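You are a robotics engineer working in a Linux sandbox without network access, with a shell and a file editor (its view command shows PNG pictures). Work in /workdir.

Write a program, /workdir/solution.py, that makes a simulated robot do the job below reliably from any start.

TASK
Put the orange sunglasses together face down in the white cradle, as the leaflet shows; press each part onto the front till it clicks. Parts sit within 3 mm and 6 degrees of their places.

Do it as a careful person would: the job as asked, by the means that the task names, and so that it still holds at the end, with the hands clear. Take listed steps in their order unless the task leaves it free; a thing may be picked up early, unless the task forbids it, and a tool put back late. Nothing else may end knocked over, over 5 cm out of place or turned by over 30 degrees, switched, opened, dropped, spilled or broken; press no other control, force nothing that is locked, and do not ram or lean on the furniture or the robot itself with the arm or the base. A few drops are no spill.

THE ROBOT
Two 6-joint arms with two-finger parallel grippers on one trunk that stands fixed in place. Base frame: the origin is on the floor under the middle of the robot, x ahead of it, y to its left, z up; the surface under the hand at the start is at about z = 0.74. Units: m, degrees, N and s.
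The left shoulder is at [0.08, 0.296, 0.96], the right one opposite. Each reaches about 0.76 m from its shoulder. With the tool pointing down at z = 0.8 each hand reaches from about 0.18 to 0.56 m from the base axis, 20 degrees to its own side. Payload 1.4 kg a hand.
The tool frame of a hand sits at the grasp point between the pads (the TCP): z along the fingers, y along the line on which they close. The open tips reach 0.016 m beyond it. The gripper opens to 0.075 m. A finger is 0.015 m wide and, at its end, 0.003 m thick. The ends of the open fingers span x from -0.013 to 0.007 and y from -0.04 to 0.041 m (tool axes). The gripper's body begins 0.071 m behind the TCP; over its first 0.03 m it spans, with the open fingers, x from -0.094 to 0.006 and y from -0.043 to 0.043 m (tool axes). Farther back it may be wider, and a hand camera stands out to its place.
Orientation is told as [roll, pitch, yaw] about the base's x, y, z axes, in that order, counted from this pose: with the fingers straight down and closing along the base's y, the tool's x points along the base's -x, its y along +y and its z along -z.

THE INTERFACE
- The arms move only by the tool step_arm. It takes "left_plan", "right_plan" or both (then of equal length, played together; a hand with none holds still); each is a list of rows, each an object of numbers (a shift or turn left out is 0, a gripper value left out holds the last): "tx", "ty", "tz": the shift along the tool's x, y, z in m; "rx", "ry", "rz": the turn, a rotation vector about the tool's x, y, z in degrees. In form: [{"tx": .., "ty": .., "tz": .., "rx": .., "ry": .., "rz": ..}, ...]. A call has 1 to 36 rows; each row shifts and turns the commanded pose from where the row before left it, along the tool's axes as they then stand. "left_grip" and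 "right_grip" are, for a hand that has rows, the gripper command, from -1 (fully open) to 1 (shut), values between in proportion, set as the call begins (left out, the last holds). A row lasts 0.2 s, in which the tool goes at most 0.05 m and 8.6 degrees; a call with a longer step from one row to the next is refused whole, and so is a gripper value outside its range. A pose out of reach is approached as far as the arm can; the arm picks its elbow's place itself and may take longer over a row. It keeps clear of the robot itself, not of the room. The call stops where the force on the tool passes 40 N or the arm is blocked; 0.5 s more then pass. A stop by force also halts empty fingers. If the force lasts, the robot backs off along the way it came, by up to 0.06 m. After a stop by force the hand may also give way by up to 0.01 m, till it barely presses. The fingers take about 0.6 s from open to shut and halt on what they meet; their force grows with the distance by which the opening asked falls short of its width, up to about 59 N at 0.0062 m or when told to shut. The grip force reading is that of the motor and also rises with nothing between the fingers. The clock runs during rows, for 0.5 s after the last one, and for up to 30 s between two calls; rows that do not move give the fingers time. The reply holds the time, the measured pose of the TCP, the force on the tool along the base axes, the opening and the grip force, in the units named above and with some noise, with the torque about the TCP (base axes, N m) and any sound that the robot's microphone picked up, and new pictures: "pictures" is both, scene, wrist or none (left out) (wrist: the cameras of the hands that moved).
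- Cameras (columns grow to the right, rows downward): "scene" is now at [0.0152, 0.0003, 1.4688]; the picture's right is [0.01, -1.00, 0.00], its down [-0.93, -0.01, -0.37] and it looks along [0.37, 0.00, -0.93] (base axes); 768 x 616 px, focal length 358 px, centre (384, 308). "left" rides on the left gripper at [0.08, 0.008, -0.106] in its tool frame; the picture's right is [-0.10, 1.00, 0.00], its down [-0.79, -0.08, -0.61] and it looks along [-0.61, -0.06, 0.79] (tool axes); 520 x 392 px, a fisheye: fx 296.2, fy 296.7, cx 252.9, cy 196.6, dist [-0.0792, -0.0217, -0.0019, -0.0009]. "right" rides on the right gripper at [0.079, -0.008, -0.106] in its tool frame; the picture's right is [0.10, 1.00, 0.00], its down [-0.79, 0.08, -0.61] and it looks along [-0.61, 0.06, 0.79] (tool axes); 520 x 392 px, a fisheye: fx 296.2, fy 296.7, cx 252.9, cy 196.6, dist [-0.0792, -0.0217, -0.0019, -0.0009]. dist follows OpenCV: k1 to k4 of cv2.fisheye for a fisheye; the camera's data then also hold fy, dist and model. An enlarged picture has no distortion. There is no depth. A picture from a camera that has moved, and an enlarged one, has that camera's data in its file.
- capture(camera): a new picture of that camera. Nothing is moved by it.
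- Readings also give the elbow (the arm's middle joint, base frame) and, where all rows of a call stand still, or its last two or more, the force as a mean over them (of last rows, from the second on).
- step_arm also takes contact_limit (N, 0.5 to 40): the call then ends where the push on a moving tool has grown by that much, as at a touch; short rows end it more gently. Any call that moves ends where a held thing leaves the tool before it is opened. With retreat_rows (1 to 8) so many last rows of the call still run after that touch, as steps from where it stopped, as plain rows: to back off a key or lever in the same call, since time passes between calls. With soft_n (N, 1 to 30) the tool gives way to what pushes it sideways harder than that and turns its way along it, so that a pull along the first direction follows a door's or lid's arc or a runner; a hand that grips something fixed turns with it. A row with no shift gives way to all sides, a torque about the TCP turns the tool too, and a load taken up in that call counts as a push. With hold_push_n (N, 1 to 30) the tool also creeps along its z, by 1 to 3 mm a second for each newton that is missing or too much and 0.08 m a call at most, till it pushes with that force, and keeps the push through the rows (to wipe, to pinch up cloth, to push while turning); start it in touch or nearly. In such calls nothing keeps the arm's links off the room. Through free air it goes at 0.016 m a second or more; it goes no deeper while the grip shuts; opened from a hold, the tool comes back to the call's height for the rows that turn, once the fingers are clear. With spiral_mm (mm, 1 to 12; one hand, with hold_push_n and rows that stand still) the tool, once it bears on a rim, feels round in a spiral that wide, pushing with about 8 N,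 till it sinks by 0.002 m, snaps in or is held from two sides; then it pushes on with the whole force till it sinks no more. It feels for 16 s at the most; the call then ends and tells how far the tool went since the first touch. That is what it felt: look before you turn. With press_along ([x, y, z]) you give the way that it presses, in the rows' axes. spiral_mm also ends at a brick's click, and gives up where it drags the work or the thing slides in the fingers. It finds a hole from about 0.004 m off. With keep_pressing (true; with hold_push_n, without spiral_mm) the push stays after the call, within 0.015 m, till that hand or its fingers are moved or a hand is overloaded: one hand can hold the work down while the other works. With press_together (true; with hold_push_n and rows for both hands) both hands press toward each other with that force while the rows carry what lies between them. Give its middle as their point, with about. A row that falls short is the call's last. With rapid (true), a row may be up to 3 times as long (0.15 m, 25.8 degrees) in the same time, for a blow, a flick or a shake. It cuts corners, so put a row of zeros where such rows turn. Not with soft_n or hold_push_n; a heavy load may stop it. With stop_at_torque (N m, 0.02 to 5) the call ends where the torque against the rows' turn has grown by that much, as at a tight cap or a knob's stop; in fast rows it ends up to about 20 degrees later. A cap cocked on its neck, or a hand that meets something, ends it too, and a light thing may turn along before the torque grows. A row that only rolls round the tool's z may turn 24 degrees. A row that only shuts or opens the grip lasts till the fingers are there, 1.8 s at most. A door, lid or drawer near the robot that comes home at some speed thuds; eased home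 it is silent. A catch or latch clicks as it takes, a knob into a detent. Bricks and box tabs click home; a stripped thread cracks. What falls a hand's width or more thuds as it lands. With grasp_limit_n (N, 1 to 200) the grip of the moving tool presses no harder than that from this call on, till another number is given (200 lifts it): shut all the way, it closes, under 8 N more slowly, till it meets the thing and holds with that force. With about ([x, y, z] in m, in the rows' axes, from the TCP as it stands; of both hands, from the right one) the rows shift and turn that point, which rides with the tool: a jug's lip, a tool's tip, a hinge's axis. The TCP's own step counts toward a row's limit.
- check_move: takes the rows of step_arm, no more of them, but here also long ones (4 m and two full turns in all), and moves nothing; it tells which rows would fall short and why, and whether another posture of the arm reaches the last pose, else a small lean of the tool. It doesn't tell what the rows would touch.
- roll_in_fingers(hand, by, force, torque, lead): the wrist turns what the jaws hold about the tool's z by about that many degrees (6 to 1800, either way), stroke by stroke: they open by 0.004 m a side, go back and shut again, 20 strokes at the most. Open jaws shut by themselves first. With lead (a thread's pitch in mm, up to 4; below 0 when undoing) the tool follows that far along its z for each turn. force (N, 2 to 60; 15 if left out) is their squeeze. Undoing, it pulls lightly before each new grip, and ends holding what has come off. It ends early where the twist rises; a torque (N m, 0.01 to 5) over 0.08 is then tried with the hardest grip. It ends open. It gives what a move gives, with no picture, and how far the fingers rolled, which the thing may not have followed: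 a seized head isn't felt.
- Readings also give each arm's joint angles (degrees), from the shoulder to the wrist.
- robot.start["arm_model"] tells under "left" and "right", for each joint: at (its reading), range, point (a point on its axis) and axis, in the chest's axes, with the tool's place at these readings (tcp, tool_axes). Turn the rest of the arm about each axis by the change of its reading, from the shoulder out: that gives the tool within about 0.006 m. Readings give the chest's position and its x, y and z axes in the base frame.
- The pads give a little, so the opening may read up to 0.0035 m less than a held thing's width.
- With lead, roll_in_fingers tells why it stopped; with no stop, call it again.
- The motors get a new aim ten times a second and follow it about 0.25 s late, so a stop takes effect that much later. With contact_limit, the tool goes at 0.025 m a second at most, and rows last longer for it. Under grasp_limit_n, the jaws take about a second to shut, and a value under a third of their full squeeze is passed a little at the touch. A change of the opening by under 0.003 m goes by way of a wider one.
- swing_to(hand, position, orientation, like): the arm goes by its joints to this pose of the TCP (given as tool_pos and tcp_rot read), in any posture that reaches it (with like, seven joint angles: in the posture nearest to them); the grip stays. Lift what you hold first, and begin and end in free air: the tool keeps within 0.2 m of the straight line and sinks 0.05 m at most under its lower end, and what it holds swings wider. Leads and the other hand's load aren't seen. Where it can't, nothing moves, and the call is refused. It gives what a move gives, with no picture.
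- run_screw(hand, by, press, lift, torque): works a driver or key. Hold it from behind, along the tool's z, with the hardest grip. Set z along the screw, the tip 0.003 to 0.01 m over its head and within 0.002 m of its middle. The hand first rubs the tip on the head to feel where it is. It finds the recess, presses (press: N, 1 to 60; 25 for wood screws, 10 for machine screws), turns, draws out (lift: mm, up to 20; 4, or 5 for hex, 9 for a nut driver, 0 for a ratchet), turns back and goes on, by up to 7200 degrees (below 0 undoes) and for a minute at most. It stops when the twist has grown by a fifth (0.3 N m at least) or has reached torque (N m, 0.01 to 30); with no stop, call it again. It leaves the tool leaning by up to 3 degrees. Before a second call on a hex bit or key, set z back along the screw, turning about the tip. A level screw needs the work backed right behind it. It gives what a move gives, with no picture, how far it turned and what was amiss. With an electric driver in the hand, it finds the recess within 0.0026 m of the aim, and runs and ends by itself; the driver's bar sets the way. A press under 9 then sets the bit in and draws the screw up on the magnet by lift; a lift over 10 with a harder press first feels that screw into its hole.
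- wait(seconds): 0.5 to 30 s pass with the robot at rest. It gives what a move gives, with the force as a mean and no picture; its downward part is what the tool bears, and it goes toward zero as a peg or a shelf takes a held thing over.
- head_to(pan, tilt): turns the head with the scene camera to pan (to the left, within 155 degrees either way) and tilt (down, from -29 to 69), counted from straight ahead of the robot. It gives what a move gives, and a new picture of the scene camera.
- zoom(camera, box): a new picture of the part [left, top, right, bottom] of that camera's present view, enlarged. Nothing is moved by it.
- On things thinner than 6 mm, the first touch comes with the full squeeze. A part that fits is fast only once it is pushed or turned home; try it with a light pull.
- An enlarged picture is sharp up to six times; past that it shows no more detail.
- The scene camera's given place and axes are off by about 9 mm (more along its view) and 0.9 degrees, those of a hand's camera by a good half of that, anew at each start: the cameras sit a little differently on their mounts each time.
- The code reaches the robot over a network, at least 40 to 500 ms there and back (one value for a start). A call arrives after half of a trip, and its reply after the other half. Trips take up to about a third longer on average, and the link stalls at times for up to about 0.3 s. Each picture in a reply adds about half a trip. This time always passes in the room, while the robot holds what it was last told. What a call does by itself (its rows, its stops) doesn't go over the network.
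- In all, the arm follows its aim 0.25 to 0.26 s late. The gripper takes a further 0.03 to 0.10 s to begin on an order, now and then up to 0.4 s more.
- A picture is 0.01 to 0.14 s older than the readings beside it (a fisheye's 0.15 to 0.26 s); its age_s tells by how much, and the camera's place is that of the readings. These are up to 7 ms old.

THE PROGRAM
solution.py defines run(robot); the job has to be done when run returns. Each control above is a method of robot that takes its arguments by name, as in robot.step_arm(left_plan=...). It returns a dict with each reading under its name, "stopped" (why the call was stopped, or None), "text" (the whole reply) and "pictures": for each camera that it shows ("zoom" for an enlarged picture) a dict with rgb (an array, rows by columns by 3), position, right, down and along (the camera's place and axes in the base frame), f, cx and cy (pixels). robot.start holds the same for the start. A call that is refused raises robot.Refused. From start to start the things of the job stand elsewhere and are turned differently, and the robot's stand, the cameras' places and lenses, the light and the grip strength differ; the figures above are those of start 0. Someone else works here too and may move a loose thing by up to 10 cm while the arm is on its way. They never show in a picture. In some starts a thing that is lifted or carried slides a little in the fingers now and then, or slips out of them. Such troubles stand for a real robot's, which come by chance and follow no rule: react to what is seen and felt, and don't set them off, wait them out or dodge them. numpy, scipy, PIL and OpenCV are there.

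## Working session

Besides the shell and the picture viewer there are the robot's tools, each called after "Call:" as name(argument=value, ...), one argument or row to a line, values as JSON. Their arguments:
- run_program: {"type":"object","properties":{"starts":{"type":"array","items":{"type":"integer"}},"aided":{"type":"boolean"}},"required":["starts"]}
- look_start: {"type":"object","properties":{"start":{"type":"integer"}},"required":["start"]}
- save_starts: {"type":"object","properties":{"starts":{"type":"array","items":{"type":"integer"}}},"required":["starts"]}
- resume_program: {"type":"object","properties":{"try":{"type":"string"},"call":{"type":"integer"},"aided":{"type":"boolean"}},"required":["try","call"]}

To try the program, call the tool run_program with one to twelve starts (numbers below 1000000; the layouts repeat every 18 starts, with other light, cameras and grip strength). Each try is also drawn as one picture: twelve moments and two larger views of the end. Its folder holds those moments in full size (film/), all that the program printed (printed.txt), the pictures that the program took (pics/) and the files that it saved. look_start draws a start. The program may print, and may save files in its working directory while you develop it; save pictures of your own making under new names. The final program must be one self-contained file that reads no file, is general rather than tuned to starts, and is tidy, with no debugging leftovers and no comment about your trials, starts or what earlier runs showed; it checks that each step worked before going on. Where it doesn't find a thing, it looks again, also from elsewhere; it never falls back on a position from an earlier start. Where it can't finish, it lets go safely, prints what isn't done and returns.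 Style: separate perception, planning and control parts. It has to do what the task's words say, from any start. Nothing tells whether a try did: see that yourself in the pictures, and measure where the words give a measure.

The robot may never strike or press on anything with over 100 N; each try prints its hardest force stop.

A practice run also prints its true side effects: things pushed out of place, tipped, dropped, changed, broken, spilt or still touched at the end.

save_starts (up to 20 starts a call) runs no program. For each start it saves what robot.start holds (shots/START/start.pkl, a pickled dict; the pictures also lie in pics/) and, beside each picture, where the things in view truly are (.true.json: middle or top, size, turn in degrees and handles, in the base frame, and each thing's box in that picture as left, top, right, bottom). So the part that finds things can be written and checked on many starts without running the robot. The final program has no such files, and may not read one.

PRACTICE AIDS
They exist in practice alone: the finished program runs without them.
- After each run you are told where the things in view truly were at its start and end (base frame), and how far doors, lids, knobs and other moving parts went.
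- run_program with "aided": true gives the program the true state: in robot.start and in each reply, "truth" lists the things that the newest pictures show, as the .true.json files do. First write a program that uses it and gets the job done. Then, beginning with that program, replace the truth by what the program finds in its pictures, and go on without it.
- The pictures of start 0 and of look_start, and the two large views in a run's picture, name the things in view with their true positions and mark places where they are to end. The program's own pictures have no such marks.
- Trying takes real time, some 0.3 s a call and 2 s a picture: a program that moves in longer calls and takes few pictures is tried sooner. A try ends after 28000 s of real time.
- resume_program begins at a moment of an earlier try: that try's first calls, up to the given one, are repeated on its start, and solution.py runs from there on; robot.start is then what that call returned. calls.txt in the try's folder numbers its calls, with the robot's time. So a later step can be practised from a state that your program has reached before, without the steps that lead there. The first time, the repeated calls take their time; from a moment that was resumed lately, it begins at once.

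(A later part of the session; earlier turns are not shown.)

```bash
cd /workdir; cp -r src dev/src_040; python3 dev/brief.py 040 | cut -c1-300; grep -h rehearse runs/040*/log.txt; cat runs/040*/printed.txt
```

```text
##### 040_start1005
 [32 f15] front left 10 0 7 : sssL(-0.,0.2,0.1)  3x(1.2,0.1,6.7) 1x(1.3,0.,2.) G-0.0 1x(-0.3,-0.2,4.5) D1.5 1x(-0.8,-0.4,0.9) front ['-0.6', '-0.2'] 
 [64 f40] right lens left 0 -90 0 : sssL(-0.6,0.,1.3)  7x(0.6,0.7,5.1) D2.3 F4! H0.7 
 [107 f89] left lens left 0 -90 0 : sssssL(0.7,-0.,1.2)  3x(-0.2,0.,2.8) D2.3 F4 P10! H1.2 
 [146 f124] nose pad right 15 0 14 : s** [150 f126] the nose pad is not where it was 
 [156 f127] nose pad right 20 0 14 : ssS1.4 ssL(0.2,0.2,0.7) L(-0.,0.2,-1.4) 2x(-0.6,0.2,10.9) 1x(-1.3,1.1,3.2) G2.6 2x(0.2,-0.5,8.6) D0.7! H0.1 
 [193 f163] brow bar left 0 -90 2 : ssssL(-0.,-0.,0.5)  3x(-0.2,0.9,9.4) 1x(-0.7,0.6,4.4) G1.4 3x(0.1,0.2,7.5) D0.9 1x(-0.1,-0.1,0.4) H2.3 check [-0.7 -0.8 -0.2] True ** [239 f220] the temple is out of reach ** [242 f226] the temple is out of reach 
 [245 f228] left temple right 40 0 28 : ssssL(-0.5,0.8,-0.3)  2x(0.5,1.3,14.)  1x(0.9,1.7,9.5) G-0.5  8x(-1.3,-0.,10.6) D0.7 1x(0.3,0.5,3.3) P2 P5! H1.2 
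 [301 f303] right temple right 10 0 16 : ssssL(-0.8,-0.,-0.3)  2x(0.,0.6,13.7)  1x(1.4,-1.3,10.3) G-1.3  2x(0.2,0.5,11.2) D-0.8 1x(-0.7,-0.9,2.3) P5! H0.6 check [ 0.2 -0.5 -0.5] True 
##### 040_start1057
 [33 f15] front left 15 0 10 : sssL(-0.1,0.2,1.)  3x(-1.2,-1.2,7.3) 1x(0.4,0.3,2.5) G-0.5 3x(0.,0.2,4.4) D0.4 1x(0.4,0.9,-0.2) front ['-0.6', '-0.2'] 
 [70 f44] right lens left 25 -90 18 : sssL(1.5,0.,0.7)  4x(0.7,-0.1,5.6) D1.6 F4 P10! H0.7 
 [109 f81] left lens left 10 -90 7 : sssL(-0.3,-0.1,-0.4)  4x(0.3,0.,3.5) D0.4 F2 P7! H0.7 
 [148 f118] nose pad right 15 0 11 : ssS-1.0 ssL(0.1,1.4,0.8)  2x(0.5,0.3,12.2) 1x(0.8,-0.1,4.2) G1.6 5x(-0.7,0.1,9.2) D4.9 1x(-0.3,-0.4,5.8) L(0.1,-0.5,-0.3) 2x(-0.2,0.2,9.2) 1x(1.,-1.5,3.7) G2.1 3x(-0.2,-0.,8.8) D0.5! H0.0 
 [208 f196] brow bar right 35 -90 50 (316.0,0.0,740.0 yaw 60.0: sssL(1.,0.,1.9) 
 [228 f200] brow bar right 25 90 18 : sssL(-0.7,0.1,1.1) L(0.,0.1,0.5) 3x(0.6,0.4,8.8) 1x(0.2,1.,6.2) G-0.4 3x(0.3,0.3,7.8) D0.3! H0.5 check [0.4 1.1 0.3] True 
 [267 f248] left temple right 35 0 24 : ssssL(0.4,0.5,-1.9)  2x(0.5,1.1,15.4) L(1.9,0.4,-7.2) 1x(0.1,8.8,9.4) G-0.4  5x(-0.3,-0.1,11.7) D1.7 1x(0.9,2.5,4.) P1 P5 P8 P15 P16 P19 1x(-1.3,3.7,0.4) ssssP8! H1.3 
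 [336 f335] right temple right 15 0 10 : ssssL(-0.2,0.8,-1.2)  2x(0.,0.8,15.7)  1x(0.8,-0.2,7.3) G1.7  2x(0.,0.2,12.6) D-0.3 1x(-1.,1.3,2.1) P6 P10 P16 P20 P25 1x(-1.,1.4,-1.6) sssssP7 P11 P17 P21 P25 ssssP8 P13 P19 P22 P26 H1.5 check [-0.1 -0.9 -0.1] True 
##### 040_start83
 [33 f15] front left 5 0 5 : sssssL(-0.1,-1.1,1.1)  2x(-0.6,0.6,8.3) 1x(-0.2,0.4,2.) G-0.0 4x(-0.7,-0.3,4.9) D1.1 1x(-1.,-0.3,0.5) front ['-0.7', '-0.'] 
 [73 f46] right lens left 0 -90 0 : sssssL(0.5,0.,1.8)  3x(-0.,0.5,3.6) D3.3 F3! H0.8 
 [112 f81] left lens left 0 -90 0 : sssL(-0.4,-0.1,1.1)  5x(0.1,0.2,4.2) D2.1 F3! H1.3 
 [154 f122] nose pad left 15 180 24 (338.4,-67.2,740.0 yaw 120.0: ssS-0.8 ssL(-0.,0.2,-0.3) 
 [176 f127] nose pad left 0 0 0 : ssS2.0 ssL(-0.1,0.6,-0.)  2x(0.6,-0.,10.5) 1x(0.3,-0.7,4.7) G1.1 4x(-0.2,0.3,7.4) D1.0! H0.2 
 [217 f171] brow bar left 0 -90 0 : ** [219 f176] the brow bar is not where it was 
 [225 f177] brow bar left 0 -90 7 : sssL(-0.4,-0.,1.5)  3x(-0.9,-0.4,10.4) 1x(-0.9,-0.1,4.4) G1.4 4x(-0.3,0.1,8.8) D1.0! H0.3 check [-0.9  0.6  0.2] True 
 [266 f229] left temple left 35 0 26 : sssssL(0.5,3.9,0.6)  2x(0.7,-0.4,11.7)  1x(1.1,1.3,7.3) G1.7  2x(0.4,0.4,12.6) D0.2 1x(0.8,0.7,2.8) P5! H1.7 
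 [310 f286] right temple right 20 0 14 : ssssL(-0.5,-1.,0.9)  2x(1.,0.6,14.2)  1x(0.7,0.9,10.9) G-1.9  6x(0.7,-0.5,11.8) D3.7 1x(0.6,-0.3,7.1)  2x(0.4,-0.,10.7) D4.3 1x(1.2,-1.,7.4)  8x(-0.9,0.5,12.) D0.2 1x(-0.3,0.4,3.) P2 P10! H1.7 check [0.7 0.3 0.4] True 
##### 040_start84
 [34 f15] front left 0 0 0 : sssL(-0.1,-0.1,0.4)  2x(-0.9,-0.7,7.2) 1x(-1.1,-0.6,2.) G-0.0 7x(0.2,0.2,5.6) D0.2 1x(-0.1,0.3,-0.5) front ['-0.1', '0.'] 
 [76 f50] right lens left 0 -90 0 : sssL(0.5,0.,-0.5)  4x(0.6,0.,4.8) D1.2 F3 P11! H0.7 
 [114 f85] left lens left 0 -90 0 : sssL(0.1,-0.,0.6)  5x(-0.2,0.2,3.7) D1.3 F4 P9! H1.3 
 [155 f126] nose pad left 10 0 35 (290.4,-92.0,740.0 yaw -90.0: ssS1.5 sssL(-0.7,1.5,-0.4) ** [170 f134] the nose pad doesn't sit in the fingers as it should 
 [181 f135] nose pad right 0 180 45 (232.0,57.6,740.0 yaw 180.0: ssS1.2 ssL(-2.9,-3.3,1.8) ** [194 f142] the nose pad doesn't sit in the fingers as it should 
 [206 f143] nose pad left 20 0 67 (463.2,61.6,740.0 yaw -30.0: ssS1.4 ssL(-0.3,3.9,-3.3) 
 [230 f150] nose pad left 0 0 0 : ssS-3.2 ssL(0.1,2.4,-2.4)  1x(0.3,-0.8,13.5) 1x(0.6,-1.6,1.4) G4.4 3x(-0.4,-0.4,8.3) D0.8! H0.3 
 [269 f188] brow bar right 10 90 7 : sssL(-2.,0.,0.7)  3x(0.1,1.1,9.6) 1x(0.3,1.1,4.4) G1.4 5x(-0.1,0.,8.2) D0.7! H2.9 check [ 0.4 -0.9 -0.2] True 
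 [313 f244] left temple right 30 0 22 : sssL(0.2,-2.5,0.7)  2x(-0.,0.6,14.4)  1x(0.8,0.4,11.1) G-2.1  3x(-0.2,-0.2,11.6) D0.0 1x(0.2,0.,2.6) P5! H1.7 
 [354 f297] right temple right 10 0 7 : sssL(-0.4,-0.4,-0.3)  2x(-0.5,-0.5,14.6)  1x(-0.2,-0.8,11.) G-2.0  2x(-0.3,0.1,12.4) D4.1 1x(0.4,-0.8,7.3)  2x(0.4,-0.1,12.3) D3.8 1x(0.4,-0.6,7.2)  2x(0.1,0.5,12.1) D3.9 1x(1.4,-0.,7.2)  3x(-0.1,-0.6,11.) D3.9 1x(0.5,-2.7,7.3)  1x(-0.5,0.3,17.8)  1x(0.5,-0.2,
##### 040_start87
 [32 f15] front left 10 0 7 : sssL(-0.1,0.2,0.9)  2x(1.1,-0.6,6.4) 1x(0.8,-1.1,2.1) G-0.1 4x(0.1,-0.2,4.9) D0.9 1x(-0.1,0.5,-0.1) front ['-0.', '0.1'] 
 [70 f44] right lens left 0 -90 0 : sssL(0.5,-0.1,0.9)  4x(0.5,-0.4,4.5) D1.7 F3! H0.4 
 [106 f79] left lens left 0 -90 0 : sssL(0.5,-0.,0.1)  4x(-0.4,0.2,4.4) D0.8 F2 P8! H1.0 
 [143 f116] nose pad right 15 0 13 : ssS-0.7 ssL(0.1,2.9,0.9)  2x(1.1,0.8,10.9) 1x(0.7,1.2,3.8) G2.0 1x(-0.2,-0.2,8.3) D1.6 1x(-0.5,0.,1.5) F2 P10! H0.1 
 [187 f156] brow bar left 0 -90 3 : sssL(-0.1,0.,0.4)  2x(0.9,0.1,11.2) 1x(-1.,-2.,4.) G1.8 2x(-0.2,0.3,7.4) D1.1 1x(-0.4,0.1,0.6) F5! H2.9 check [-0.7 -1.  -0.1] True 
 [231 f204] left temple right 40 0 28 : ssssL(-0.1,-1.5,-1.8)  2x(-2.2,-1.2,16.)  1x(-1.9,-1.,9.5) G-0.5  7x(-0.7,-0.8,11.2) D3.8 1x(-0.5,-0.5,7.3)  5x(-0.4,-0.1,10.6) D1.4 1x(0.3,0.4,3.) P1! H1.3 
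 [297 f300] right temple right 10 0 15 : ssssL(0.1,-0.7,-2.1)  2x(-0.3,-0.6,13.7)  1x(0.4,-1.1,9.6) G-0.6  8x(-0.8,-0.,14.1) D-2.2 1x(-0.6,-0.4,0.7) P2! H1.7 check [ 0.9 -0.9 -0.3] True 
[247 f232 p115] rehearse 0.99 [ 0.7  2.2  0.6  0.7  0.2 -0.1] 1.0 1.0
[303 f307 p141] rehearse 0.91 [ 1.3 -2.9 -2.6 -0.8  0.4  0.2] 0.91 0.96
[269 f252 p116] rehearse 0.91 [ 1.4  0.8 -1.8  0.9 -1.1 -0.8] 1.0 0.94
[338 f339 p144] rehearse 0.89 [ 2.1 -0.3  0.8 -0.1  0.5 -0.3] 0.9 0.87
[268 f233 p118] rehearse 0.96 [ 1.1  3.4 -1.4  0.4 -0.   0.7] 1.0 0.97
[312 f290 p139] rehearse 0.97 [ 1.2  2.9 -1.  -0.3  0.3 -0.1] 0.97 0.98
[315 f248 p127] rehearse 0.92 [-2.2  3.8 -0.6  1.  -0.4 -0.8] 0.99 0.95
[356 f301 p147] rehearse 0.97 [ 2.4 -0.2 -2.6 -0.6 -0.   0.2] 0.99 0.96
[233 f208 p102] rehearse 0.99 [ 1.   2.3 -0.7  0.6 -0.  -0.3] 1.0 0.98
[299 f304 p134] rehearse 0.91 [ 1.6 -1.4 -1.7 -0.8  0.5  0.2] 1.0 0.95
```

```bash
cd /workdir; ls; wc -l src/*.py; cat build.sh; ls runs 2>/dev/null | tail -20
```

```text
__pycache__
build.sh
dev
pics
runs
shots
solution.py
src
start0
tile.py
    86 src/00_head.py
   122 src/10_shapes.py
   102 src/15_things.py
   259 src/20_track.py
   209 src/30_scene.py
   221 src/35_eye.py
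    93 src/40_chain.py
   299 src/45_plan.py
   203 src/50_hand.py
   557 src/60_job.py
  2151 total
#!/bin/bash
# usage: build.sh [experiment.py] | build.sh final
cd /workdir
if [ "$1" = final ]; then cat src/*.py > solution.py
elif [ -n "$1" ]; then cat src/[0-8]*.py "$1" dev/hook.py > solution.py
else cat src/*.py dev/hook.py > solution.py; fi
python3 -m py_compile solution.py && wc -l solution.py
035_start56
035_start59
035_start60
035_start62
035_start63
035_start64
035_start70
036_start73
036_start76
036_start82
036_start83
036_start84
036_start85
036_start86
036_start87
040_start1005
040_start1057
040_start83
040_start84
040_start87
```

```bash
cd /workdir; cat src/60_job.py
```

```text
# ======================================================================================
# Control: getting about over the table
# ======================================================================================

MOST_SLIDES = 4
ASKEW = 0.0017  # a front that lies so far off rests on the cradle's wall


class Bench:
    """The hands and the table, with what is known to stand on it."""

    def __init__(self, robot):
        self.hands = [Hand(robot, side) for side in ("left", "right")]
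        self.parks = {hand: hand.chain.solve(shift(0.22, side * 0.5, 0.96) @ turn("z", -90) @ DOWN)[0][0]
                      for hand, side in zip(self.hands, SIDES)}
        self.scene = Scene(robot)
        self.work = None
        self.loose_temples = []
        self.busy = None  # the hand that is out over the table

    def obstacles(self, but=None):
        """Points on the tall things."""
        temples = self.loose_temples + [self.work.place_of(step) for step in self.work.done if step.kind is TEMPLE]
        clouds = [apply(place, TEMPLE.shape.points[::20]) for place in temples
                  if but is None or np.linalg.norm(place[:3, 3] - but[:3, 3]) > 0.03]
        leaflet = np.zeros((0, 3)) if self.scene.leaflet is None else leaflet_points(self.scene.leaflet)
        return np.vstack([leaflet, *clouds])

    def clutter(self, kind, place):
        """Points on the tops of the low things round a part: what the head sees, and the cradle's edge."""
        seen = self.scene.clutter(kind, place)
        return seen if self.work.holds(place[:3, 3]) else np.vstack([seen, apply(self.work.cradle, cradle_top().points)])

    def move(self, hand, angles, opening=None):
        boxes = hand_boxes(max(opening or 0, hand.opening)) + ([hand.load.box()] if hand.load else [])
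        route = plan_route(hand.chain, hand.angles, angles, boxes, self.obstacles())
        if route is None:
            raise Trouble(f"the {hand.side} hand has no free way")
        hand.follow(route, opening)

    def park(self):
        if self.busy:
            self.move(self.busy, self.parks[self.busy])
            self.busy = None

    def travel(self, hand, goal, opening=None):
        if self.busy is not hand:
            self.park()
        self.busy = hand
        self.move(hand, hand.chain.solve(goal)[0][0], opening)

    def view(self, hand, point):
        viewpoint = plan_viewpoint(hand.chain, point, self.obstacles())
        if viewpoint is None:
            raise Trouble(f"the {hand.side} hand has no place to look from")
        self.travel(hand, viewpoint, FULL_OPENING)

    def view_work(self, hand):
        self.view(hand, self.work.cradle[:3, 3])

    def look_round(self, first=0):
        """Clears the view and looks at the table with the head in one pose after another."""
        self.park()
        for pan, tilt in np.roll(HEAD_POSES, -first, 0).tolist():
            self.scene.look(pan, tilt)
            yield self.scene

    def calibrate(self, hand):
        """Looks at the fingers against bare table, in one place after another."""
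        for tries, point in enumerate(self.scene.free_spots(0.055, 3) + [self.work.cradle[:3, 3]]):
            with suppress(Trouble):
                self.view(hand, point)
                sights = []
                for opening in (FULL_OPENING, 0.038, 0.012):
                    hand.open_to(opening)
                    sights.append(hand.eye.finger_sight())
                if hand.eye.calibrate(sights, 0.85 - 0.08 * tries):
                    return
        raise Trouble(f"the {hand.side} camera doesn't make out its fingers")

    def survey(self):
        """Learns where the fixed and the tall things are, and how the arms and cameras err."""
        for hand in self.hands:
            hand.follow([hand.angles, self.parks[hand]])
        cradles = []
        for scene in self.look_round():
            cradles = cradles or scene.find(CRADLE)
            self.loose_temples = max(self.loose_temples, scene.find(TEMPLE, 2), key=len)
            if cradles and scene.leaflet is not None and len(self.loose_temples) == 2:
                break
        if not cradles:
            raise Trouble("the cradle is not to be seen")
        self.work = Work(cradles[0])
        note('cradle', pw(self.work.cradle), self.scene.leaflet is not None and pw(self.scene.leaflet))
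        for hand in self.hands[::-1]:
            self.calibrate(hand)
            self.view_work(hand)
            hand.eye.balance_colours()
            seen = [hand.eye.locate_work(self.work, span, tilt) for span, tilt in ((0.05, 0.06), (0.012, 0.03))]
            if seen[-1] is None:
                raise Trouble(f"the {hand.side} camera doesn't find the cradle")
            note('cradle', pw(seen[-1]), np.round(hand.chain.errors * np.r_[[57.3] * 6, 1e3, 1e3], 1))

    def recentre(self, hand):
        """Checks that the work lies between the cradle's walls, and slides it back if it doesn't."""
        for tries in range(MOST_SLIDES + 1):
            self.view_work(hand)
            seen = any(hand.eye.locate_work(self.work, span) is not None for span in (0.012, 0.03))
            note('check', tw(self.work.play)[[0, 1, 5]], seen)
            if seen and self.work.offset() < ASKEW:
                return
            if seen and tries < MOST_SLIDES:
                self.slide_work()
            hand = self.busy if seen else self.hands[self.hands[0] is hand]
        raise Trouble("the front isn't seen to lie between the cradle's walls")

    def slide_work(self):
        """Sets a fingertip on each lens and steers the work toward the middle of the cradle."""
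        work, opening = self.work, 0.036
        planned = plan_touch(self.hands, work.cradle @ work.play, opening, self.obstacles())
        if planned is None:
            raise Trouble("the lenses are out of reach")
        hand, touch = planned
        self.travel(hand, raised(touch, HIGH_LIFT), opening)
        hand.glide(raised(touch, LIFT))
        hand.settle(raised(touch, 0.007))
        hand.land(hand.tool[2, 3] - touch[2, 3])
        for _ in range(7):
            if hand.eye.locate_work(work) is None or work.offset() < 0.0008:
                break
            if hand.lag < TOUCH_LAG + 0.001:
                hand.descend(0.0015)
            hand.push(work.cradle @ inverse(work.play) @ inverse(work.cradle))
            note('slide', tw(work.play)[[0, 1, 5]], round(hand.lag * 1e3, 1), hand.reading('ft_force')[2])
        hand.glide(raised(hand.tool, HIGH_LIFT))

    def find_loose(self, kind, failures):
        """The pose of the next part of a kind. After a failure it may lie askew in the cradle."""
        def ignore(point):
            fitted = [middle_of(kind, self.work.place_of(step)) for step in self.work.done if step.kind is kind]
            return self.scene.in_line(point, fitted) or self.work.holds(point) and not failures

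        def wanted(kind):
            return sum(step.kind is kind for step in STEPS if step not in self.work.done)

        for looks, scene in enumerate(self.look_round(failures // 2)):
            found = scene.find(kind, wanted(kind), ignore, 4 + 2 * looks)
            if kind is TEMPLE:
                self.loose_temples = found or self.loose_temples
            elif not all(scene.shows(TEMPLE, place) for place in self.loose_temples):
                self.loose_temples = scene.find(TEMPLE, wanted(TEMPLE), self.work.holds) or self.loose_temples
                note('temples moved', [pw(place) for place in self.loose_temples])
            note('found', [pw(place) for place in found])
            if found:
                return max(found, key=lambda place: (self.work.holds(place[:3, 3]), place[1, 3]))
        raise Trouble(f"no {kind.name} is to be seen")


# ======================================================================================
# Control: handling one part
# ======================================================================================

GRIP_FORCE, TEMPLE_GRIP_FORCE, PRESS_FORCE = 40, 55, 24
RUN_UP_TOP, MOUTH = 0.026, 0.0025  # heights over a seat and over its rim
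FIRST_DEPTH = 0.0065  # a part is sent no deeper till it is seen to have gone in
BLOCKED_LAG = 0.009  # fingers that stop so far short stand on something
FLEX = 0.0005  # how the hand gives way to a touch
LEADS = {FRONT: 0.0004, TEMPLE: -0.0004}  # an upright hand drifts back as it sinks, a leaning one skids ahead
DEEPEST_GRIP = 0.0036  # of a flat part, beyond the plan
GRIP_TOLERANCES = {FRONT: (0.002, 0.001), LENS: (0.002, 0.001), PAD: (0.0016, 0.0016), BAR: (0.0016, 0.0016),
                   TEMPLE: (0.0022, 0.0025)}  # sideways and in height
NUDGES = [(0, 0), (0, 0), (0, 1), (0, -1), (0, 0), (1, 0), (-1, 0), (0, 2), (0, -2)]  # millimetres


class Handling:
    """One hand taking one part to its seat."""

    def __init__(self, bench, step, transfer):
        self.bench, self.work, self.step, self.kind = bench, bench.work, step, step.kind
        self.hand, self.grip, self.source = transfer.hand, transfer.grip, transfer.source
        self.seat = self.work.place_of(step)  # as the hand last saw it
        self.clicks_before = self.hand.robot.clicks
        self.taken_from = None  # the arm's posture and the part's pose, as read, when it was gripped

    # ---- taking it up and putting it down

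    def locate(self, span, yaws=(0,)):
        """Sees the part anew where it stands."""
        seen = self.hand.eye.locate(self.kind, self.source, self.work.cradle, span, yaws)
        if seen is None:
            raise Trouble(f"the {self.kind.name} is not where it was")
        note('seen', tw(inverse(seen @ self.grip.tool) @ self.hand.tool))
        self.source = seen if is_tilted(seen) else raised(levelled(seen), seen[2, 3])
        return seen

    def spot(self):
        """Finds the part from the standoff, at whichever height it turns out to rest."""
        guess, yaws = self.source, (0,) if self.kind is TEMPLE else (-8, -4, 0, 4, 8)
        heights = [self.seat[2, 3]] if self.work.holds(guess[:3, 3]) else self.kind.rests
        heights = heights + [guess[2, 3]] * int(is_tilted(guess))
        for height in sorted(heights, key=lambda rest: abs(rest - guess[2, 3])):
            self.source = self.bench.scene.at_height(self.kind, guess, height)
            with suppress(Trouble):
                return self.locate(0.025, yaws)
        raise Trouble(f"the {self.kind.name} is not where it was")

    def sound(self):
        """Touches the table round a part that is too small to show its height."""
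        hand = self.hand
        if not hand.land(hand.tip_height - TABLE_Z - 0.002):
            raise Trouble("the fingers don't reach the table")
        self.source = raised(levelled(self.source), hand.tip_height + FLEX)
        note('sounded', round((self.source[2, 3] - TABLE_Z) * 1e3, 1))
        return self.locate(0.006)

    def close_in(self, goal):
        """Comes in on a pose round the part: from above, or along the fingers if it is a temple."""
        self.hand.swoop(goal, *((self.grip.reach, -goal[:3, 2], 0.008) if self.kind is TEMPLE else (0.028,)))
        if self.hand.lag > BLOCKED_LAG:
            raise Trouble(f"something keeps the fingers from the {self.kind.name}")

    def straddle(self):
        """Brings the open fingers round the part; gives its pose."""
        hand, grip, upright = self.hand, self.grip, self.kind is TEMPLE
        self.bench.travel(hand, self.source @ grip.standoff, grip.opening)
        place = self.spot()
        hand.settle(place @ grip.standoff if upright else raised(place @ grip.tool, 0.015))
        place = self.locate(0.006)
        if self.kind is PAD and not self.work.holds(place[:3, 3]):
            self.close_in(raised(place @ grip.tool, 0.002))
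            place = self.sound()
        for _ in range(3):
            self.close_in(place @ grip.tool)
            place = self.locate(0.004)
            if hand.is_at(place @ grip.tool, *GRIP_TOLERANCES[self.kind]):
                break
        return place

    def grasp(self):
        hand = self.hand
        place = self.straddle()
        hand.shut(TEMPLE_GRIP_FORCE if self.kind is TEMPLE else GRIP_FORCE)
        if abs(hand.opening + 0.0007 - self.grip.width) > 0.0035:
            raise Trouble(f"the fingers missed the {self.kind.name}")
        hand.load = Load(self.kind, inverse(hand.tool) @ place, self.grip, hand.opening)
        self.taken_from = hand.angles, hand.read_tool @ hand.load.place
        hand.load.place = hand.load.squared()

    def rehearse(self):
        """Sees the cradle from where the part will be put in, as the arm errs differently in each posture."""
        self.bench.travel(self.hand, raised(self.seat @ self.grip.tool, LIFT), self.grip.opening)
        self.hand.chain.reconsider()
        with suppress(Unseen):
            self.see_front()
        note('rehearse', *self.hand.eye.swells)

    def pick(self):
        if self.kind is TEMPLE:  # its own picture tells too little of its height
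            self.rehearse()
        self.grasp()
        self.bench.loose_temples = [other for other in self.bench.loose_temples if self.kind is not TEMPLE
                                    or np.linalg.norm((other - self.source)[:3, 3]) > 0.04]
        self.hand.glide(raised(self.hand.tool, LIFT))
        if is_tilted(self.source):
            self.follow_load(swivel=0.1, least=0.0)
        else:
            self.follow_load((0.002, 0.002, 0.002 if self.kind is LENS else 0.0005), 0.015, 0.0)

    def follow_load(self, slide=(0.002, 0.002, 0.002), swivel=0.04, least=0.001):
        """Looks at the part in the fingers, and takes its new pose if it has slid by more than the least."""
        load, eye = self.hand.load, self.hand.eye
        fit = eye.measure_load(load, slide, swivel)
        slid = eye.apart(self.kind, load.place, fit.place)
        note('load', round(fit.support, 2), round(slid * 1e3, 1), load.width, tw(inverse(load.place) @ fit.place), tw(load.grip.tool @ fit.place))
        if fit.support < 0.5:
            raise Trouble(f"the {self.kind.name} doesn't sit in the fingers as it should")
        if self.kind is TEMPLE:
            load.slid, load.place = load.slid + (inverse(load.place) @ fit.place)[2, 3], fit.place
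            if load.gauged:  # light touches swivel it, but don't slide it
                load.raise_foot(-load.slid, eye.mount)
        elif slid >= least:
            load.place, load.gauged = fit.place, False

    def set_down(self, place):
        hand = self.hand
        self.bench.travel(hand, raised(place @ inverse(hand.load.place), LIFT))
        hand.settle(raised(place @ inverse(hand.load.place), 0.006 + TANG * MM * (self.kind is TEMPLE)))
        hand.land(self.hand.tool[2, 3] - (place @ inverse(hand.load.place))[2, 3])
        hand.release()

    def give_up(self):
        """Puts back what is still held and loose, or else draws the open fingers out of the way."""
        hand = self.hand
        hand.play([STILL] * 2)
        if hand.load and self.clicked():
            hand.release()
        elif hand.load:
            angles, place = self.taken_from
            hand.glide(raised(hand.tool, LIFT))
            self.set_down(hand.chain.correction(angles) @ place)
        else:
            hand.open_to(max(hand.opening, self.grip.opening))
            hand.glide(hand.tool @ shift(z=-self.grip.reach))

    # ---- putting it in

    def see_front(self, span=0.012):
        front = self.hand.eye.locate_work(self.work, span)
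        if front is None:
            raise Unseen("the cradle is not to be seen")
        self.seat = front @ self.step.seat

    def look(self, offset=np.eye(4)):
        """Sees the seat anew; gives the pose of the load relative to a place that is offset from it."""
        self.see_front()
        lies = inverse(self.seat @ offset) @ self.hand.tool @ self.hand.load.place
        note('look', tw(lies), *self.hand.eye.swells, tw(self.work.play)[[0, 1, 5]], self.hand.reading('ft_force')[2], 'TOUCH' * int(self.hand.lag > 0))
        return lies

    def miss(self, lies):
        """How far sideways the ends of the load are from where they should be."""
        ends = np.outer(SIDES, [0.7 * self.kind.shape.points[:, 0].max(), 0, 0])
        return np.linalg.norm((apply(lies, ends) - ends)[:, :2], axis=1).max()

    def hover(self, offset, gap, tolerance, rehearsed):
        """Brings the load to hang a gap over the rim, moved by an offset from its seat; gives its height."""
        hand, step = self.hand, self.step
        height = step.depth + gap if rehearsed else max(step.hover, step.depth + gap)
        aim = self.seat @ offset @ inverse(hand.load.place)
        for looks in range(8):
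            hand.swoop(raised(aim, height), RUN_UP_TOP - height)
            lies = self.look(offset)
            miss, low = self.miss(lies), height < step.depth + gap + 0.0015
            if self.clicked() or low and miss < tolerance * (1 + looks / 5) and abs(lies[2, 3] - height) < gap:
                break
            goal = raised(self.seat @ offset @ inverse(hand.load.place), height)
            aim = raised(hand.aim_for(goal, 1.0 if miss > 0.0012 else 0.65), -height)
            if miss < 0.002:
                height = step.depth + gap
        return lies[2, 3]

    def gauge(self):
        """Stands the load on something firm beside its seat.

        A picture tells badly how far away a small thing is, which would put it off sideways as much as in
        height. Standing, its height is known, so its pose can be set right along the camera's ray.
        """
        hand, step = self.hand, self.step
        facing = turn("z", self.grip.heading)
        beside = facing @ step.beside @ inverse(facing)
        height = self.hover(beside, 0.0045, step.leeway, False)
        if not hand.land(height - hand.lag - step.depth):
            raise Trouble(f"the {self.kind.name} touches nothing")
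        if self.kind is TEMPLE:
            self.follow_load()
        self.set_standing(self.look(beside))
        if self.kind is TEMPLE:
            hand.glide(raised(hand.tool, LIFT))
            self.follow_load()

    def set_standing(self, lies):
        """Corrects the load's pose, which was seen to lie so while it stood at the height of the rim."""
        load = self.hand.load
        load.raise_foot(np.clip(self.step.depth - lies[2, 3], -0.015, 0.015), self.hand.eye.mount)
        load.gauged = True
        note('gauged', round((self.step.depth - lies[2, 3]) * 1e3, 1))

    def clicked(self):
        return self.hand.robot.clicks > self.clicks_before

    def insert(self):
        """Lowers the load into its seat and lets go."""
        hand, step = self.hand, self.step
        self.bench.travel(hand, raised(self.seat @ inverse(hand.load.place), LIFT))
        lead, span = shift(y=LEADS.get(self.kind, 0.0)), 0.012
        for tries, nudge in enumerate(NUDGES):
            self.follow_load()
            if self.kind in (FRONT, LENS) and (self.grip.tool @ hand.load.place)[2, 3] > DEEPEST_GRIP:
                raise Trouble(f"the fingertips stand out under the {self.kind.name}")
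            try:
                if span:
                    self.see_front(span)
                if step.beside is not None and (not hand.load.gauged or tries == len(NUDGES) // 2):
                    self.gauge()
                height = self.hover(lead @ shift(*np.array(nudge) * MM), MOUTH, 0.0005, hand.load.gauged or tries > 0)
                entered, span = self.clicked() or self.lower(height), None
            except Unseen:
                note('note', 'unseen')
                entered, span = self.clicked(), 0.03
            if entered:
                return hand.release()
            hand.glide(raised(hand.tool, LIFT + (self.seat - hand.tool @ hand.load.place)[2, 3] + step.depth))
        raise Trouble(f"the {self.kind.name} doesn't go in")

    def lower(self, height):
        """Takes the load down from a height, and presses it if it is a temple; tells whether it may be let go."""
        hand, depth = self.hand, self.step.depth
        hand.descend(max(0.001, height - hand.lag - depth + min(depth + 0.001, FIRST_DEPTH)))
        note('down', round(hand.lag * 1e3, 1), hand.reading('ft_force'), 'clicks', int(self.clicked()), 'elbow', hand.angles[2])
        if self.kind is LENS or self.clicked():
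            return True
        lies = self.look()
        height = apply(lies, self.kind.shape.points * [1, 1, 0])[:, 2].max()
        if self.kind is FRONT:  # fingertips that reach the floor may hold it up, over its place
            floored = hand.tip_height < self.seat[2, 3] + 0.0008 and self.miss(lies) < 0.0008
            return floored or height < 0.65 * depth
        if height > max(0.65 * depth, depth - 0.0025):
            if hand.lag > TOUCH_LAG and lies[2, 3] > depth + 0.0003:
                self.set_standing(lies)
            return False
        if self.kind is TEMPLE:
            hand.load.gauged = False
            if not hand.press(PRESS_FORCE, height + 0.005):  # a tang that is well in would lift the front
                lies = self.look()
                return self.miss(lies) < 0.004 and lies[2, 3] < 0.5 * depth
        return True

    def press_home(self, step):
        """Presses on the middle of a fitted part with the shut fingertips, which can't lever it off again."""
        hand = self.hand
        hand.open_to(0.0)
        with suppress(Unseen):
            self.see_front()
        top = step.kind.shape.points[:, 2].max() / MM + 0.6
        touch = self.seat @ inverse(self.step.seat) @ step.seat @ Grip(self.grip.heading, self.grip.lean, -5, top).tool
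        clicks = hand.robot.clicks
        hand.settle(raised(touch, 0.009))
        hand.descend(hand.tool[2, 3] - touch[2, 3] + 0.002)
        note('finger', round(hand.lag * 1e3, 1), hand.reading('ft_force'), hand.robot.clicks - clicks)
        if hand.robot.clicks == clicks:
            hand.press(PRESS_FORCE, step.depth + 0.004)
        hand.glide(raised(hand.tool, LIFT))

    def press_temple(self):
        self.source = self.seat
        self.grasp()
        self.hand.press(PRESS_FORCE, TANG * MM)
        self.hand.release()

    def sits_home(self):
        """Whether the part is seen to lie in its seat."""
        hand = self.hand
        hand.open_to(max(self.grip.opening, 0.04))
        self.see_front()
        seen = hand.eye.locate(self.kind, self.seat, self.work.cradle, 0.004)
        apart = np.inf if seen is None else hand.eye.apart(self.kind, *(inverse(hand.tool) @ [self.seat, seen]))
        note('home', round(apart * 1e3, 1))
        return apart < 0.001 + 0.3 * self.step.depth

    def secure(self):
        """Presses the part till it clicks, and then the others again if one of them has popped out.

        What clicks between two calls is not heard: a part that lies in its seat and takes the full pressure is in.
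        """
        robot = self.hand.robot
        for _ in range(2):
            if not self.clicked():
                self.press_temple() if self.kind is TEMPLE else self.press_home(self.step)
        with suppress(Trouble): self.sits_home()  # DEV
        if not self.clicked():
            if not self.sits_home():
                raise Trouble(f"the {self.step.name} didn't click")
            robot.clicks += 1
        fitted = [self.step] + self.work.done[:0:-1]
        for step in fitted * (self.kind is not TEMPLE):
            if robot.fastened < len(fitted):
                self.press_home(step)

    def check_front(self, strict):
        """Makes sure that the front lies within the walls of the cradle."""
        self.bench.view_work(self.hand)
        fits = self.hand.eye.inspect_front(self.work)
        if fits is None:
            raise Trouble("the cradle is not to be seen")
        flat, leaning = fits
        note('front', round(flat.support, 2), tw(flat.place), round(leaning.support, 2), tw(leaning.place))
        off, lean = np.abs(flat.place[:2, 3]).max(), tilt_of(leaning.place)
        if off > (0.0014 if strict else 0.0025) or lean > (3.5 if strict else 5) or flat.support < (0.72 if strict else 0.5):
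            raise Trouble("the front lies on the cradle's wall")
        self.work.play = levelled(flat.place)


# ======================================================================================
# Control: the job
# ======================================================================================

MOST_FAILURES, MOST_STOPS = 8, 3


class Job:
    """Takes the leaflet's steps one by one, checking each."""

    def __init__(self, robot):
        self.robot = Link(robot)
        self.bench = Bench(self.robot)

    def plan(self, step, source, failed, may_stop):
        bench, kind = self.bench, step.kind
        spots = bench.scene.free_spots(0.03 + np.abs(kind.shape.points[:, :2]).max()) if may_stop else []
        transfer = plan_transfer(bench.hands, kind, source, bench.work.place_of(step), spots,
                                 bench.obstacles(source), bench.clutter(kind, source), failed)
        if transfer is None:
            raise Trouble(f"the {kind.name} is out of reach")
        note('==', step.name, transfer.hand.side, 'lean', transfer.grip.lean, 'heading', transfer.grip.heading, 'cost', round(transfer.cost), transfer.stop is not None and pw(transfer.stop))
        return transfer

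    def carry_out(self, step):
        failures, stops, failed, source = 0, 0, [], None
        fastened = self.robot.fastened
        while self.robot.fastened <= fastened:
            handling = None
            try:
                if source is None:
                    source = self.bench.find_loose(step.kind, failures)
                transfer = self.plan(step, source, failed, stops < MOST_STOPS + failures)
                handling = Handling(self.bench, step, transfer)
                handling.pick()
                if transfer.stop is not None:
                    handling.set_down(transfer.stop)
                    source, stops, failed = transfer.stop, stops + 1, []
                    continue
                handling.insert()
                if step.kind is FRONT:
                    return handling.check_front(strict=failures < 2)
                return handling.secure()
            except Trouble as trouble:
                note('TROUBLE', trouble)
                source, failures = None, failures + 1
                if handling:
                    failed.append(handling)
                    with suppress(Trouble):
                        handling.give_up()
                if failures == MOST_FAILURES and self.robot.fastened <= fastened:
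                    raise

    def do(self):
        bench, undone = self.bench, list(STEPS)
        try:
            bench.survey()
            for step in STEPS:
                self.carry_out(step)
                bench.work.done.append(undone.pop(0))
                if step.kind is BAR:
                    with suppress(Trouble):
                        bench.recentre(bench.busy)
            bench.recentre(bench.busy)
            if self.robot.fastened < len(STEPS) - 1:
                print("A part popped out and was not heard to click in again.")
        except Trouble as trouble:
            print(f"Stopped, as {trouble}. Not fitted: {', '.join(step.name for step in undone) or 'nothing'}.")
        with suppress(Trouble):
            bench.park()


def run(robot):
    Job(robot).do()
```

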